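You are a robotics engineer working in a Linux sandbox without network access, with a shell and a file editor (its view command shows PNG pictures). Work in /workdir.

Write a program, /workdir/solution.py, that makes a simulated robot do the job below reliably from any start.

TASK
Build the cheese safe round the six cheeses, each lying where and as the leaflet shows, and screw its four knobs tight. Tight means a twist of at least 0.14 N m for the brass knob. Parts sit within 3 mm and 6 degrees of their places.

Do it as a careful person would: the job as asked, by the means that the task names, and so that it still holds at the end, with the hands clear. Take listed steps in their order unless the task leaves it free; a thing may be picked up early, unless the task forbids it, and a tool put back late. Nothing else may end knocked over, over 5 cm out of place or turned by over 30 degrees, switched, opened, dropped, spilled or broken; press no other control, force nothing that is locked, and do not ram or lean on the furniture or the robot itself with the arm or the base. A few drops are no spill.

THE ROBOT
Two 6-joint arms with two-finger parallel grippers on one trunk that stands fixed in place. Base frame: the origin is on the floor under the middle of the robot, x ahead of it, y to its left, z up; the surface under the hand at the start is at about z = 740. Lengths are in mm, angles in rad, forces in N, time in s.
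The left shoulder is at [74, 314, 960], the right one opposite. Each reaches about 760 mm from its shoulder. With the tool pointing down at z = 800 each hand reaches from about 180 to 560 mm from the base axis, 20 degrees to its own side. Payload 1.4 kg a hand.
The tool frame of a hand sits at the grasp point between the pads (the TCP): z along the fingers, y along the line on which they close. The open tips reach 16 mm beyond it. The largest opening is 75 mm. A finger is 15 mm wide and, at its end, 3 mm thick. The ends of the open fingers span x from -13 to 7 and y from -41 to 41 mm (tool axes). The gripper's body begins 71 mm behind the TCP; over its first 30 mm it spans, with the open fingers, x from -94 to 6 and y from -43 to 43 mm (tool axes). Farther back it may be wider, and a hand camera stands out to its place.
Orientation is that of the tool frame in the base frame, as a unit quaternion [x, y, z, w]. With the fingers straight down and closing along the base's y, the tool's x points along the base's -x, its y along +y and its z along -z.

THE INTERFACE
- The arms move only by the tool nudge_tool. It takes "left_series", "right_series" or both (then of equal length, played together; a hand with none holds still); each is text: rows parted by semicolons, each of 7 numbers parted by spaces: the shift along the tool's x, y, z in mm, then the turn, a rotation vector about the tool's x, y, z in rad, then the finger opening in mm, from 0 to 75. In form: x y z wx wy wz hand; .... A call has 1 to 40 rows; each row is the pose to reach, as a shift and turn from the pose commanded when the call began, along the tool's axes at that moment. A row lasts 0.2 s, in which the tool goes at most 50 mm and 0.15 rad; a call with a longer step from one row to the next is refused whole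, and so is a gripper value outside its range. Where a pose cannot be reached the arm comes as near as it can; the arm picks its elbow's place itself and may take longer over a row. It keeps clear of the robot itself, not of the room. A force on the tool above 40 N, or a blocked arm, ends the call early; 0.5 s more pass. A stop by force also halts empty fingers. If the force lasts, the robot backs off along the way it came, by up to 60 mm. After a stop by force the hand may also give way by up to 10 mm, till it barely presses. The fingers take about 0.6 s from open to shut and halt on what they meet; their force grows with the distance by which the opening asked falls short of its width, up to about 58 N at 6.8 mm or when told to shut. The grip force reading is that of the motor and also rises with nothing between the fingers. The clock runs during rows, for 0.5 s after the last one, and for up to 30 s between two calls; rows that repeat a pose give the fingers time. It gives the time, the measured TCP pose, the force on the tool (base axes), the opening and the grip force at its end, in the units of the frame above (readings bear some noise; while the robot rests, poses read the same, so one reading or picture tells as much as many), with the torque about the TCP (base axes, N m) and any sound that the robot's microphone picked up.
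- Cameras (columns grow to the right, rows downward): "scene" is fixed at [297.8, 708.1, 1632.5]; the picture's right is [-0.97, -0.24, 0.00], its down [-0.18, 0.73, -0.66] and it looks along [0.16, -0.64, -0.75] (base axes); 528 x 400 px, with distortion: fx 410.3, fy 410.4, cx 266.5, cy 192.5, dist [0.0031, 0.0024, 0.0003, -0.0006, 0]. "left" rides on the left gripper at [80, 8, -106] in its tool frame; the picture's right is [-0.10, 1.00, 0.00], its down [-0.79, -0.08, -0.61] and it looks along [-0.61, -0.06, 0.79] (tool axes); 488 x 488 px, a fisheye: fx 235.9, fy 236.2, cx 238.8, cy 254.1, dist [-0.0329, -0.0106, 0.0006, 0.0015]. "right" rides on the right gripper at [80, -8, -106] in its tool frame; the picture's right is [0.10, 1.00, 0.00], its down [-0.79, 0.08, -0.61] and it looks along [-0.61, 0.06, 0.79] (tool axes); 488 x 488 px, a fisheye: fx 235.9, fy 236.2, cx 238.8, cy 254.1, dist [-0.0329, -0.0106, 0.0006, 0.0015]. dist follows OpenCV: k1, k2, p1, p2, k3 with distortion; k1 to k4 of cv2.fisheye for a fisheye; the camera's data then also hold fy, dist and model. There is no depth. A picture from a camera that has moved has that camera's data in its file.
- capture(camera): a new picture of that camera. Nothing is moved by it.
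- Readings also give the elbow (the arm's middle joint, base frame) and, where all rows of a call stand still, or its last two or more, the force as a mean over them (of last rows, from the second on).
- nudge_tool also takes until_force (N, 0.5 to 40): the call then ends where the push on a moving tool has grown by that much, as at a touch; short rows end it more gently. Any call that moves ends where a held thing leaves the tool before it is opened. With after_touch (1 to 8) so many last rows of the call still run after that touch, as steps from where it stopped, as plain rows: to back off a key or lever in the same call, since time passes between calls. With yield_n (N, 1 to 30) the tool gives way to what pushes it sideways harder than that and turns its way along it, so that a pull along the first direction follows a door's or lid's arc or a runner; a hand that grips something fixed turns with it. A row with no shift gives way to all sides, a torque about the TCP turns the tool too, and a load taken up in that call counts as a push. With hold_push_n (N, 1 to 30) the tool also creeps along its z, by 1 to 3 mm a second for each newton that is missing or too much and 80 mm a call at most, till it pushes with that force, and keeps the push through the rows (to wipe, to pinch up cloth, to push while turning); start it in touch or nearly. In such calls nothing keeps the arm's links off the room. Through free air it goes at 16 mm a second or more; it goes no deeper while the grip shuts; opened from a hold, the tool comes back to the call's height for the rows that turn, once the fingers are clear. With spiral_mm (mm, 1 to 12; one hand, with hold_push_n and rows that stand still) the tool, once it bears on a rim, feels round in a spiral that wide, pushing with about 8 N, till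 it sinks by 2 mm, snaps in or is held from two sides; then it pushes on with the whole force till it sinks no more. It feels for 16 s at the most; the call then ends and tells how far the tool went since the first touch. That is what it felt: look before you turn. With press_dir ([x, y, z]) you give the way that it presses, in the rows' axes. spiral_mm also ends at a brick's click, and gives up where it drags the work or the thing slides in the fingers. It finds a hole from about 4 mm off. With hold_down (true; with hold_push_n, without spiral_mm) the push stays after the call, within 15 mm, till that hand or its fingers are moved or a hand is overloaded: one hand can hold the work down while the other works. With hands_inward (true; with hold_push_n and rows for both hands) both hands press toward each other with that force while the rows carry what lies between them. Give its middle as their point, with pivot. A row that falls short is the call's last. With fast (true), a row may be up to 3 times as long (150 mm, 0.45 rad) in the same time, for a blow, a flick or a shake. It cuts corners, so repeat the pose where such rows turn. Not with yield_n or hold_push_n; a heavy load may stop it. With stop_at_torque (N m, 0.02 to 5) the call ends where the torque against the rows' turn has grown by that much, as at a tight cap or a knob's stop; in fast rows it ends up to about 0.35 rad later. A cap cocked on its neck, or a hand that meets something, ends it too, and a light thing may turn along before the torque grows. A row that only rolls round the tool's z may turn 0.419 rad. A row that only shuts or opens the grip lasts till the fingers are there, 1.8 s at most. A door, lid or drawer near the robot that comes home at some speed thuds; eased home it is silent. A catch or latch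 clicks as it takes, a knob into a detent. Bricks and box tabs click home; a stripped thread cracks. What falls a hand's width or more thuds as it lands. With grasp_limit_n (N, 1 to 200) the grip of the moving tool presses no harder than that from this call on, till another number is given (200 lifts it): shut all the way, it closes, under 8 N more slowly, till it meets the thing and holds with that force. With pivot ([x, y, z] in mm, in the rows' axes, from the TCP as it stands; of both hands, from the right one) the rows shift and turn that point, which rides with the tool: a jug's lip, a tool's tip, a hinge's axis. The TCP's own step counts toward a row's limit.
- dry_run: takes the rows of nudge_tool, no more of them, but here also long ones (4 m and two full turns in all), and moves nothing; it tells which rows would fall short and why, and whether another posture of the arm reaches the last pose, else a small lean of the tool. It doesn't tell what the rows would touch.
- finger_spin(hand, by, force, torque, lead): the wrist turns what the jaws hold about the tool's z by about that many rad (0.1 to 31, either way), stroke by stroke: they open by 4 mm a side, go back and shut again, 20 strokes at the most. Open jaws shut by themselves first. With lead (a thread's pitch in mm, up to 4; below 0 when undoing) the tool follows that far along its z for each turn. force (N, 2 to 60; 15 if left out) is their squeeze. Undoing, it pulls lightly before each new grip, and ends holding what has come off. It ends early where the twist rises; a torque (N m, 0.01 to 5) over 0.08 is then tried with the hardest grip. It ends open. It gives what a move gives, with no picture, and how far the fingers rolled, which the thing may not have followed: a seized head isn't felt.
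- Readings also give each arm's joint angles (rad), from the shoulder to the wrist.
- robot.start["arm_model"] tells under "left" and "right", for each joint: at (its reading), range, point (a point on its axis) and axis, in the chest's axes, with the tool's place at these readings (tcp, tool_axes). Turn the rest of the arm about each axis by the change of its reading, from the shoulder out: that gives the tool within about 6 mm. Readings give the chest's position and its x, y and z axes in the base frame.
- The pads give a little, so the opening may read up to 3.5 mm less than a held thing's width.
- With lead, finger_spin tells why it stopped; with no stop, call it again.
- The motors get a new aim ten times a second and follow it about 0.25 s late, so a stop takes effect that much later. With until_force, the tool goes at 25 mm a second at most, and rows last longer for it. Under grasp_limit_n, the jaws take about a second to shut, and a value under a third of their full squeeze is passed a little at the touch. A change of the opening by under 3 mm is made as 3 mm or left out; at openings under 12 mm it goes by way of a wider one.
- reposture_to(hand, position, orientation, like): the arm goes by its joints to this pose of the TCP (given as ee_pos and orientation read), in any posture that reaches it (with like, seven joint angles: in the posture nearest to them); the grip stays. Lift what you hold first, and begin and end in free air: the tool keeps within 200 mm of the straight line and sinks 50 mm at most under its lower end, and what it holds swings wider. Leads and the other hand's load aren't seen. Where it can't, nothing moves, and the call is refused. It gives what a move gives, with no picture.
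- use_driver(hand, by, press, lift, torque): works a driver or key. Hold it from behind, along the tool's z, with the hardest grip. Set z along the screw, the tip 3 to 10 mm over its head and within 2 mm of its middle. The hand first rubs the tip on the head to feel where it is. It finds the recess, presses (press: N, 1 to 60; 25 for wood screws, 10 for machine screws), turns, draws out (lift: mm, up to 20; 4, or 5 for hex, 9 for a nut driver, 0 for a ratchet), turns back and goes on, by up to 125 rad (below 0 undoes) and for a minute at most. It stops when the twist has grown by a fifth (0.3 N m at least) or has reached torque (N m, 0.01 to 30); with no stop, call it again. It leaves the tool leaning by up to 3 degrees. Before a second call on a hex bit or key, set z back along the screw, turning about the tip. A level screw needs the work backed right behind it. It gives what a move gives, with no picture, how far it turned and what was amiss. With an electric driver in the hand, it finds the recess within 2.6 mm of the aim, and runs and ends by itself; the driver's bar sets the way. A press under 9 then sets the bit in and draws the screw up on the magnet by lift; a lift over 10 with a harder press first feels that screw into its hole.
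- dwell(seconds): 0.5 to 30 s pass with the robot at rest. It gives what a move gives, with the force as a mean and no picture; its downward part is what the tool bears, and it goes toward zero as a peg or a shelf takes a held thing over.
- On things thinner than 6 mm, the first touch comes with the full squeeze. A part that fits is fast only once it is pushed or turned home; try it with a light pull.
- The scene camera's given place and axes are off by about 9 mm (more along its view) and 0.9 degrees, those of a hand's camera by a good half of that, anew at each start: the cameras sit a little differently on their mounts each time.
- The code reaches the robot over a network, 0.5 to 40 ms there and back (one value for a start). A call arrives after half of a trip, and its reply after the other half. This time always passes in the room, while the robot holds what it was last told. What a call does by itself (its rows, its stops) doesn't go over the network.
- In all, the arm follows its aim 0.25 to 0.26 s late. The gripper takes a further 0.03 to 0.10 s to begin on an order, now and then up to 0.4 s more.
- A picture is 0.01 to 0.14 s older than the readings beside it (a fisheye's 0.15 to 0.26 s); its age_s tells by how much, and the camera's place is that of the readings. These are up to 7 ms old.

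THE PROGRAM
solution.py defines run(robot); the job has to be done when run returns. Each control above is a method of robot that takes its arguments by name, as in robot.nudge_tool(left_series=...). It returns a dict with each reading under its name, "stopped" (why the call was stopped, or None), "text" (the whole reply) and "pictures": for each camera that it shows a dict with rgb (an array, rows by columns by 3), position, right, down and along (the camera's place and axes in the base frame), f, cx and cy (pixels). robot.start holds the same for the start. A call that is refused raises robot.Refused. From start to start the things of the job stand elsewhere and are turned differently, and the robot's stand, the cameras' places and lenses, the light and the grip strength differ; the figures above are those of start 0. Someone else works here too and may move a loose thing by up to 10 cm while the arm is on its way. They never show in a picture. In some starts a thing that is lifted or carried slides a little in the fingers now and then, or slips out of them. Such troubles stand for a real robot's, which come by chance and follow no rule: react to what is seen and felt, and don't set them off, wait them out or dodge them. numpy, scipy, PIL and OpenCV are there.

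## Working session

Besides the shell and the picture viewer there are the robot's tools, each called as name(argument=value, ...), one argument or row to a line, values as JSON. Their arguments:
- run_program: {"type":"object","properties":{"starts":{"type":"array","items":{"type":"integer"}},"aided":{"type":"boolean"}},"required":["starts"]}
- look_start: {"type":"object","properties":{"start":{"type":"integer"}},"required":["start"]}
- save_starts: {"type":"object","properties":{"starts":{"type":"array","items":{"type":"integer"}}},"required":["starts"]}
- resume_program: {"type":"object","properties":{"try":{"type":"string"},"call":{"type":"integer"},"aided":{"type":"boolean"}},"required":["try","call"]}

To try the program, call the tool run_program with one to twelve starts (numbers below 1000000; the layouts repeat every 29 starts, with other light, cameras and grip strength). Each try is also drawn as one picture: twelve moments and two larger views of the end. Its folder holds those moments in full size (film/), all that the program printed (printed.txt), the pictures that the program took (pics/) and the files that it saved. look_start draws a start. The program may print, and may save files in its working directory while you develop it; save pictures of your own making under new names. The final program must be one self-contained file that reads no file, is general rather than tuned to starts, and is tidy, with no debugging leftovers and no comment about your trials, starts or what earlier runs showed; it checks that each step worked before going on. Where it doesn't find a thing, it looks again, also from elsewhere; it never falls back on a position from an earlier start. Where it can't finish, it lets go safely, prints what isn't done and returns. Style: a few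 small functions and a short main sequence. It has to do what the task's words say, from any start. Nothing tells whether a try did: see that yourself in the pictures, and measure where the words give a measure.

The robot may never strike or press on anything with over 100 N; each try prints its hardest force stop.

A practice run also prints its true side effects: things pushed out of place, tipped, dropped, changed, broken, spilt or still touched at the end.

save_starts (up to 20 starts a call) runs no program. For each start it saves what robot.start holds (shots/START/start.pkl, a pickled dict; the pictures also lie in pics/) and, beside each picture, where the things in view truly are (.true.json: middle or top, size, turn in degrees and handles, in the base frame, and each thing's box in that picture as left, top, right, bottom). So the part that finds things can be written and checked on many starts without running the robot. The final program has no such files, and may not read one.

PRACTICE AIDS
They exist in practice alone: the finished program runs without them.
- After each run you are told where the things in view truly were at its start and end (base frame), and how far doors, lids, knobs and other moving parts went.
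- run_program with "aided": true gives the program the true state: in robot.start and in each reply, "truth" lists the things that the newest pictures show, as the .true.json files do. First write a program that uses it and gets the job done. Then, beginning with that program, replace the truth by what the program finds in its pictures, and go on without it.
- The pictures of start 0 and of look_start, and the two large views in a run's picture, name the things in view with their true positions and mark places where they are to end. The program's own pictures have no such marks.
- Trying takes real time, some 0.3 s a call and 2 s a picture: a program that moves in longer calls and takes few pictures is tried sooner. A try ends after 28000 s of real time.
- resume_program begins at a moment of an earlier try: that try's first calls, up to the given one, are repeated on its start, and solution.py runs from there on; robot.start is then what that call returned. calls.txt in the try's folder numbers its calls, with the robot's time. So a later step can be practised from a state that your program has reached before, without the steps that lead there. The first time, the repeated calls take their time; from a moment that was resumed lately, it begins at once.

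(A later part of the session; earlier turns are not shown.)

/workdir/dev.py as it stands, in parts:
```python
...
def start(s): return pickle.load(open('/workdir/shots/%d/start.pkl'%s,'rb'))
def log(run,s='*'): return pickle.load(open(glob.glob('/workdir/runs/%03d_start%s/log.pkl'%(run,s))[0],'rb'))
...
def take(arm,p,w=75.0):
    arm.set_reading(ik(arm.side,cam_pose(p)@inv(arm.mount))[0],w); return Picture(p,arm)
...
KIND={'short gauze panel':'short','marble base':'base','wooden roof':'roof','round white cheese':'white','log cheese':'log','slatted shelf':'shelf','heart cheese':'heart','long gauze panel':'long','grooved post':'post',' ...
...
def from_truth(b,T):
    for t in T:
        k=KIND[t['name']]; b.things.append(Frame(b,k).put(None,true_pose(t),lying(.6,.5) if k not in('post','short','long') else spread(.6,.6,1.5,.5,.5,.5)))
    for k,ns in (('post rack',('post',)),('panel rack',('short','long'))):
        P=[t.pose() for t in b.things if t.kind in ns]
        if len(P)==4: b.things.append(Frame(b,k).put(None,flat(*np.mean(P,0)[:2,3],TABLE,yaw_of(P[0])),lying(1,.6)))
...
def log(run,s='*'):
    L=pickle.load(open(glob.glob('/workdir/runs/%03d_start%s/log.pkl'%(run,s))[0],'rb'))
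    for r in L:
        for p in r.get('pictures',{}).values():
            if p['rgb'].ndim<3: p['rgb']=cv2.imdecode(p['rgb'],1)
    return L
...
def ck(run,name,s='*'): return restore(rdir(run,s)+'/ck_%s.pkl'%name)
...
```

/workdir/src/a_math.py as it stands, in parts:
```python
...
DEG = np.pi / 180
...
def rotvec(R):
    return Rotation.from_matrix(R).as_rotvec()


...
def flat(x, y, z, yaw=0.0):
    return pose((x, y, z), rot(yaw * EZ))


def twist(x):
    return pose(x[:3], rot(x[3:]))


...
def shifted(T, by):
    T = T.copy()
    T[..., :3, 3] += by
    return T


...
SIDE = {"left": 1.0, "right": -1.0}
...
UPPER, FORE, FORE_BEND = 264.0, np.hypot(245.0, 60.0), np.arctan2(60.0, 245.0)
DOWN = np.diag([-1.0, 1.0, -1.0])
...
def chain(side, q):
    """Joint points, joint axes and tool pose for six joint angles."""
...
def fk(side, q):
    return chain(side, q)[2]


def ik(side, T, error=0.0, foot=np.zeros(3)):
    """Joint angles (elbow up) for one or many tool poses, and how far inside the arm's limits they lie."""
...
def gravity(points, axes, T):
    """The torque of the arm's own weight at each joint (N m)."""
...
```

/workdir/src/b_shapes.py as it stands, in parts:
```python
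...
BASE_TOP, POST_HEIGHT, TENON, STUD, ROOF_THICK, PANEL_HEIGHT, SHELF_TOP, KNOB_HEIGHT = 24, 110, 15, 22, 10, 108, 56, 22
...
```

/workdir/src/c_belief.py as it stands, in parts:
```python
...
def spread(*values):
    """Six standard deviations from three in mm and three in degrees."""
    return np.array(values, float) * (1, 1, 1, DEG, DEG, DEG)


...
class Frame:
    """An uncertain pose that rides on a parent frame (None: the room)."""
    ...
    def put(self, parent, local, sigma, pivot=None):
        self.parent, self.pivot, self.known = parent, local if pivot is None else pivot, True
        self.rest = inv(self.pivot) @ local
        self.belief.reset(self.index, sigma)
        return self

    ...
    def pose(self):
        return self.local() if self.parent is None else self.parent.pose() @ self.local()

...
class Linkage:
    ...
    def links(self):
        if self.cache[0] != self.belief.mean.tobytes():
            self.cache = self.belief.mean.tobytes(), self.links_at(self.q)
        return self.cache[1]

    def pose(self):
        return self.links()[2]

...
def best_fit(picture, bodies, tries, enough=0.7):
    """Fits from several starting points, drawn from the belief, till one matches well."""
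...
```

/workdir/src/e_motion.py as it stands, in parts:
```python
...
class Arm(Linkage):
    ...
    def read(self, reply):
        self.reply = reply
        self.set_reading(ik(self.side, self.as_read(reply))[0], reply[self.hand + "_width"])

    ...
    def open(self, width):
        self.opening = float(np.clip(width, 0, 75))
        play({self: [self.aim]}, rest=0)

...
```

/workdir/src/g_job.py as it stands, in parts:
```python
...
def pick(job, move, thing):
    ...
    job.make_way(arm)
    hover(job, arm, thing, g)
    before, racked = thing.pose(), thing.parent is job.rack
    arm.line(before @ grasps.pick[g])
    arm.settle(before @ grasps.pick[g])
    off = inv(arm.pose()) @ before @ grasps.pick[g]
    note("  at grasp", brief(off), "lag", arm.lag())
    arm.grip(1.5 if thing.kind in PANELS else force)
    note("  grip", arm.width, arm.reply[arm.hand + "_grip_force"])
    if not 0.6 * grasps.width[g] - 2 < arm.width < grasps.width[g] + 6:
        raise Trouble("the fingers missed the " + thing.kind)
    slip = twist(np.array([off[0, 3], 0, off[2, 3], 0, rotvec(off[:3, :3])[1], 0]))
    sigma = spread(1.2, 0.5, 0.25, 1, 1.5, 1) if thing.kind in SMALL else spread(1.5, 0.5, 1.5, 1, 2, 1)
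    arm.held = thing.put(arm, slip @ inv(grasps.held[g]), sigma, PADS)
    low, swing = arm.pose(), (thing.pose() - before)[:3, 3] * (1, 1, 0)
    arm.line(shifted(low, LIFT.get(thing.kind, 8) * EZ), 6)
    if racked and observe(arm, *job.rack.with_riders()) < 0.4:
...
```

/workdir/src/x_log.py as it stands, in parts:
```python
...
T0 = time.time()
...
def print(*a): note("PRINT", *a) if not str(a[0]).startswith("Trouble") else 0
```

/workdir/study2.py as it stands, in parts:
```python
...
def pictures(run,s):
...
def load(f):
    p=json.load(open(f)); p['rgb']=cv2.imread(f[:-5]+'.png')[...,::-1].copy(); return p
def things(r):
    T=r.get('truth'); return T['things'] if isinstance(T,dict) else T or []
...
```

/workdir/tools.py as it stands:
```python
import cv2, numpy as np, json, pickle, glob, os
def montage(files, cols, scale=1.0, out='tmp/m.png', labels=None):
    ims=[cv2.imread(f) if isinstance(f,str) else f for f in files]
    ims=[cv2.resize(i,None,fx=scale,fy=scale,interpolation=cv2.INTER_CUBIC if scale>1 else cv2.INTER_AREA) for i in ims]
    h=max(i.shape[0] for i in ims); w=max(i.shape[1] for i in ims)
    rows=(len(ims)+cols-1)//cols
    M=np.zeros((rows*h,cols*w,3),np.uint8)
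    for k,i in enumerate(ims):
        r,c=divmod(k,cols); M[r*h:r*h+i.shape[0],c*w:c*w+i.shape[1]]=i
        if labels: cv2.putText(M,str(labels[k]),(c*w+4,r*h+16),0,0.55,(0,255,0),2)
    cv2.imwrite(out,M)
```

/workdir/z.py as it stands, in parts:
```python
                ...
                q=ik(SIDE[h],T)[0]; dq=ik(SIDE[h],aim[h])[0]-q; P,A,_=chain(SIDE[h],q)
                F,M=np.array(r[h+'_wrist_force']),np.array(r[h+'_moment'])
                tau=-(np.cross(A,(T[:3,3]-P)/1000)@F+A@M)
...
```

View /workdir/tmp/m.png

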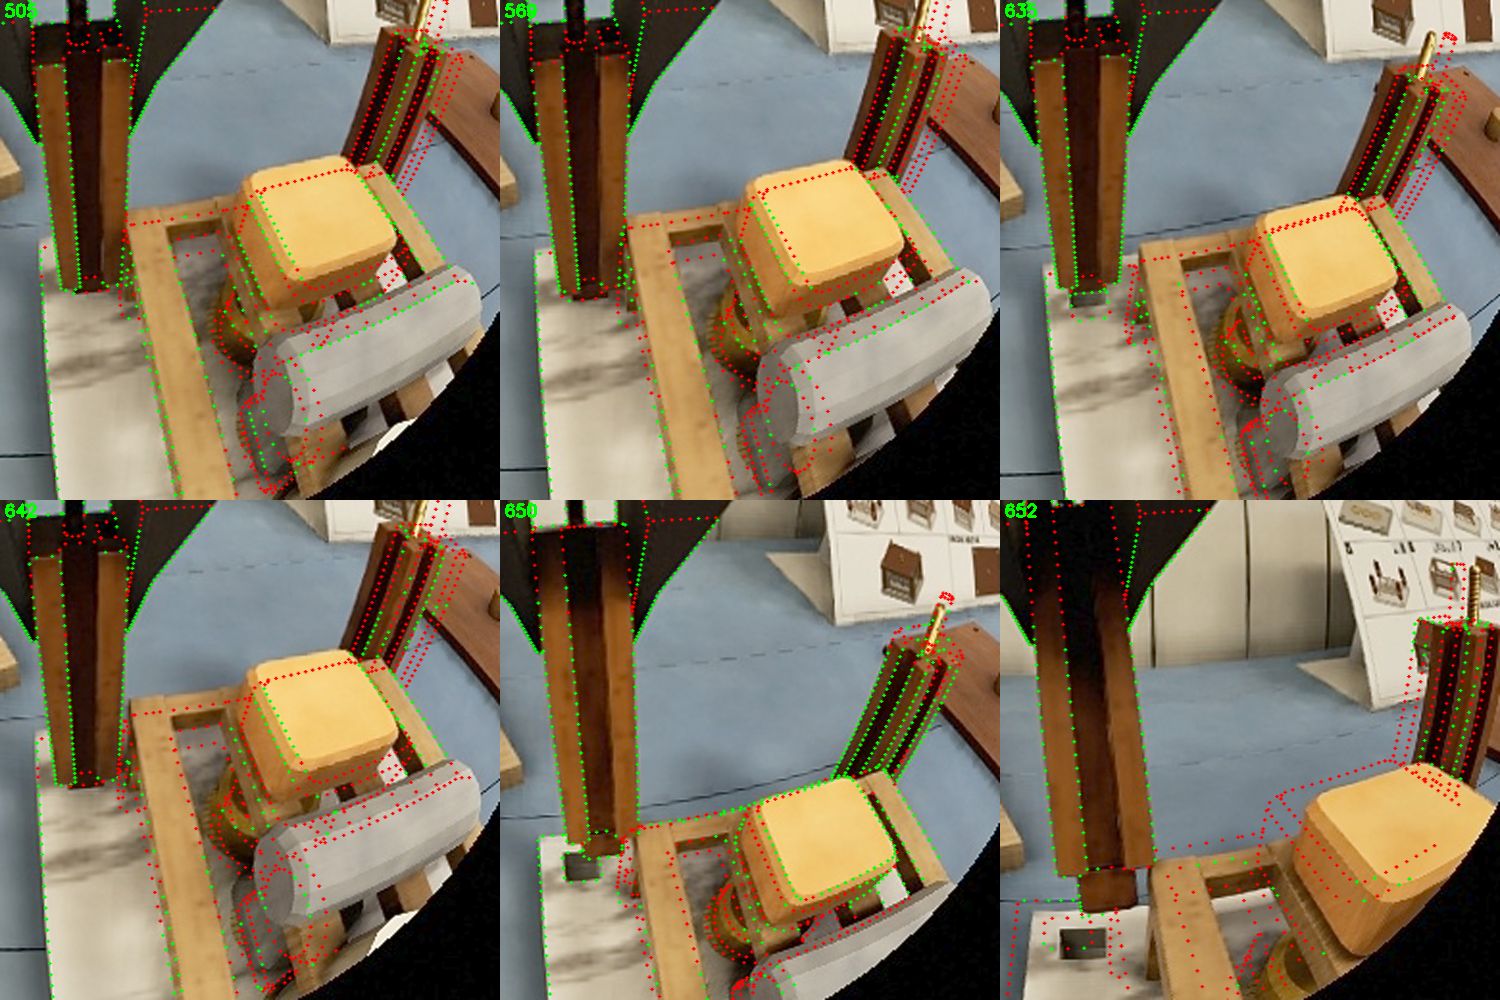

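```bash
cd /workdir && cat fitarm.py | head -70; sed -n 40,80p study2.py; ls tmp | head -50; export OMP_NUM_THREADS=1; python - <<'E' 2>&1 | tail -20
from dev import *
import study2
L=log(35,13); r=L[500]; print([ (t['name'],t['centre'],t['yaw']) for t in study2.things(r)][:3]); print(study2.things(r)[0]); print(r['call'])
d=[np.linalg.norm(fk(SIDE[h],np.delete(r[h+'_joint angles'],2))[:3,3]-r[h+'_ee_pos']) for r in L if 'left_width' in r for h in SIDE]; print(np.percentile(d,[50,90,99,100]))
E
```

```text
from dev0 import *
from scipy.optimize import least_squares
import sys
def torque(hand,q):
    P,A,T=chain(hand,q)
    pts=[(1,1.24,(P[1]+P[2])/2),(2,.85,P[2]*.5+P[3]*.5),(3,.46,(P[3]+P[4])/2),(4,.35,apply(T,(-44,0,-150))),(5,.6,apply(T,(-40,0,-90)))]
    return np.array([sum(m*9.81*np.cross(p-P[i],-EZ)@A[i]/1000 for k,m,p in pts if k>=i) for i in range(6)])
def se3(x): return pose(x[:3],rot(x[3:6]))
def load(d):
    V,X,S=pickle.load(open(d+'/ba.pkl','rb'))
    for v in V:
        v['tau']=torque(v['hand'],v['q']); v['M']=inv(fk(v['hand'],v['q']))@v['C0']
        dirn=np.zeros(6)
        for a,b in zip(v['hist'][:-1],v['hist'][1:]): dirn=np.clip(dirn+(b-a)/0.01,-1,1)
        v['dir']=dirn
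    for h in SIDE:
        Ms=np.array([v['M'] for v in V if v['hand']==h]); M=pose(Ms[:,:3,3].mean(0),Rotation.from_matrix(Ms[:,:3,:3]).mean().as_matrix())
        for v in V:
            if v['hand']==h: v['M']=M
    return V,X
if __name__=='__main__':
 for d in sys.argv[1:]:
  V,X=load(d)
  for mode in ('off','off+c','off+c+b','off+c+b+s'):
    def model(x,v):
        p=x[7:37] if v['hand']=='left' else x[37:67]
        q=v['q']+p[:6]+(p[12:18]*v['tau'] if '+c' in mode else 0)+(p[18:24]*v['dir'] if '+b' in mode else 0)+(p[24:30]*np.tanh(v['tau']/0.1) if '+s' in mode else 0)
        return fk(v['hand'],q)@v['M']@se3(p[6:12])
    def world(x,C):
        C=C.copy(); C[:3,3]=(C[:3,3]-(400,0,1000))*(1+x[6]); C=se3(x)@C; C[:3,3]+=(400,0,1000); return C
    def res(x):
        o=[]
        for v in V:
            A,B=model(x,v),world(x,v['C']); o.append(np.r_[B[:3,3]-A[:3,3],rotvec(B[:3,:3]@A[:3,:3].T)*400])
        pr=np.r_[[0]*7,([1/.03]*6+[1/4]*3+[1/.01]*3+[1/.03]*6+[1/.02]*12)*2]
        return np.r_[np.ravel(o),x*pr*.5]
    s=least_squares(res,np.zeros(67),x_scale='jac',loss='soft_l1',max_nfev=12); e=s.fun[:6*len(V)].reshape(-1,6)
    print(d,mode,'rms mm',e[:,:3].std(0),'deg',np.degrees(e[:,3:].std(0)/400))
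    if mode in('off+c+b+s',):
      for p in (s.x[7:37],s.x[37:]): print('  off',np.degrees(p[:6]),'cam',p[6:9],np.degrees(p[9:12]),'\n    comp',np.degrees(p[12:18]),'back',np.degrees(p[18:24]),'sign',np.degrees(p[24:]))
a.png
a.txt
b.png
b.txt
cams.pkl
conf.json
det14.pkl
det21.pkl
det3.pkl
det9.pkl
f1.txt
f2.txt
ims.pkl
m.png
m2.png
mask0.pkl
mask14.pkl
mask17.pkl
mask9.pkl
meas.pkl
o1
o2
paint.pkl
[('marble base', [409.0, -45.0, 752.0], 179.0), ('grooved post', [433.0, 309.0, 820.0], 90.0), ('grooved post', [433.0, 259.0, 820.0], 90.0)]
{'name': 'marble base', 'centre': [409.0, -45.0, 752.0], 'size': [240.0, 190.0, 24.0], 'yaw': 179.0, 'tilt': 0, 'foot_top_z': [740.0, 764.0]}
nudge_tool
[0.41 0.62 0.94 1.22]
```

```bash
cd /workdir && cat > ms.py <<'E'
"""True tool poses for a run's pictures, from the true poses of things: python ms.py run start"""
from dev import *
import study2
def measure(run,s):
    job=ck(run,'survey' if run!=35 or s in (0,10) else 'survey',s)
    if run==35 and s in (5,13,20,23): job=ck(33,'survey',s)
    b=job.belief; mean,cov=b.mean.copy(),b.cov.copy(); out=[]; lastq={}
    pool={}
    for t in job.things: pool.setdefault(t.kind,[]).append(t)
    for r,last,f in study2.pictures(run,s):
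        arm=job.left if 'left' in os.path.basename(f) else job.right
        b.mean,b.cov=mean.copy(),cov.copy()
        for a in job.arms: a.read(last)
        if arm.hand in lastq and np.abs(arm.q-lastq[arm.hand]).sum()<0.25: continue
        lastq[arm.hand]=arm.q.copy()
        pic=take(arm,study2.load(f),last[arm.hand+'_width']); T0=arm.pose()
        for t in job.things: t.known=False; t.parent=None
        used={}; bodies=[]
        for t in study2.things(r):
            k={'post holder':'post rack','panel holder':'panel rack','brass knob':'knob'}.get(t['name']) or KIND.get(t['name'])
            if t['tilt']>1 or np.linalg.norm(t['centre']-T0[:3,3])<65 and last[arm.hand+'_grip_force']>2: continue
            body=pool[k][used.get(k,0)]; used[k]=used.get(k,0)+1
            body.put(None,flat(*t['centre'][:2],t['foot_top_z'][0]+(TENON if k=='post' else 0),t['yaw']*DEG),spread(.3,.3,.3,.1,.1,.3) if k not in ('post','short','long') else spread(.4,.4,.5,.4,.4,.4))
            if k not in('log','heart'): bodies.append(body)
        bodies=[t for t in bodies if np.linalg.norm((t.pose()-T0)[:2,3])<330]
        if not bodies: continue
        F=arm.foot.pose(); keep=dict(arm.foot.__dict__)
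        # a free pose round the tool
        b.cov[:]=np.where(np.isin(np.arange(len(mean)),np.r_[tuple(t.index for t in job.things)])[:,None]&np.eye(len(mean),dtype=bool),b.cov,0)
        real=arm.links_at; free=Frame(b); T0=arm.pose().copy(); free.put(None,T0,spread(5,5,5,.8,.8,.8)); P,A,_=arm.links()
        arm.pose=free.pose; arm.jacobian=free.jacobian
        try:
            m=best_fit(pic,bodies,8,.72); sd=np.sqrt(np.diag(b.cov[free.index,free.index]))
            out.append((arm.hand,r['n'],arm.q.copy(),free.pose(),T0,m,sd,np.array(last[arm.hand+'_wrist_force'])))
        except ValueError: pass
        del arm.pose, arm.jacobian; arm.cache=(None,None)
    return out
if __name__=='__main__':
    for a in sys.argv[1:]:
        run,s=map(int,a.split(':')); t=time.time(); o=measure(run,s); pickle.dump(o,open('/workdir/tmp/ms_%d_%d.pkl'%(run,s),'wb'))
        print(a,len(o),'good',sum(x[5]>.6 and x[6][:3].max()<1.2 for x in o),round(time.time()-t))
E
export OMP_NUM_THREADS=1; timeout 560 python ms.py 35:13 35:0 35:10 2>&1 | tail
```

```text
35:13 162 good 115 164
35:0 34 good 30 13
35:10 38 good 31 18
```

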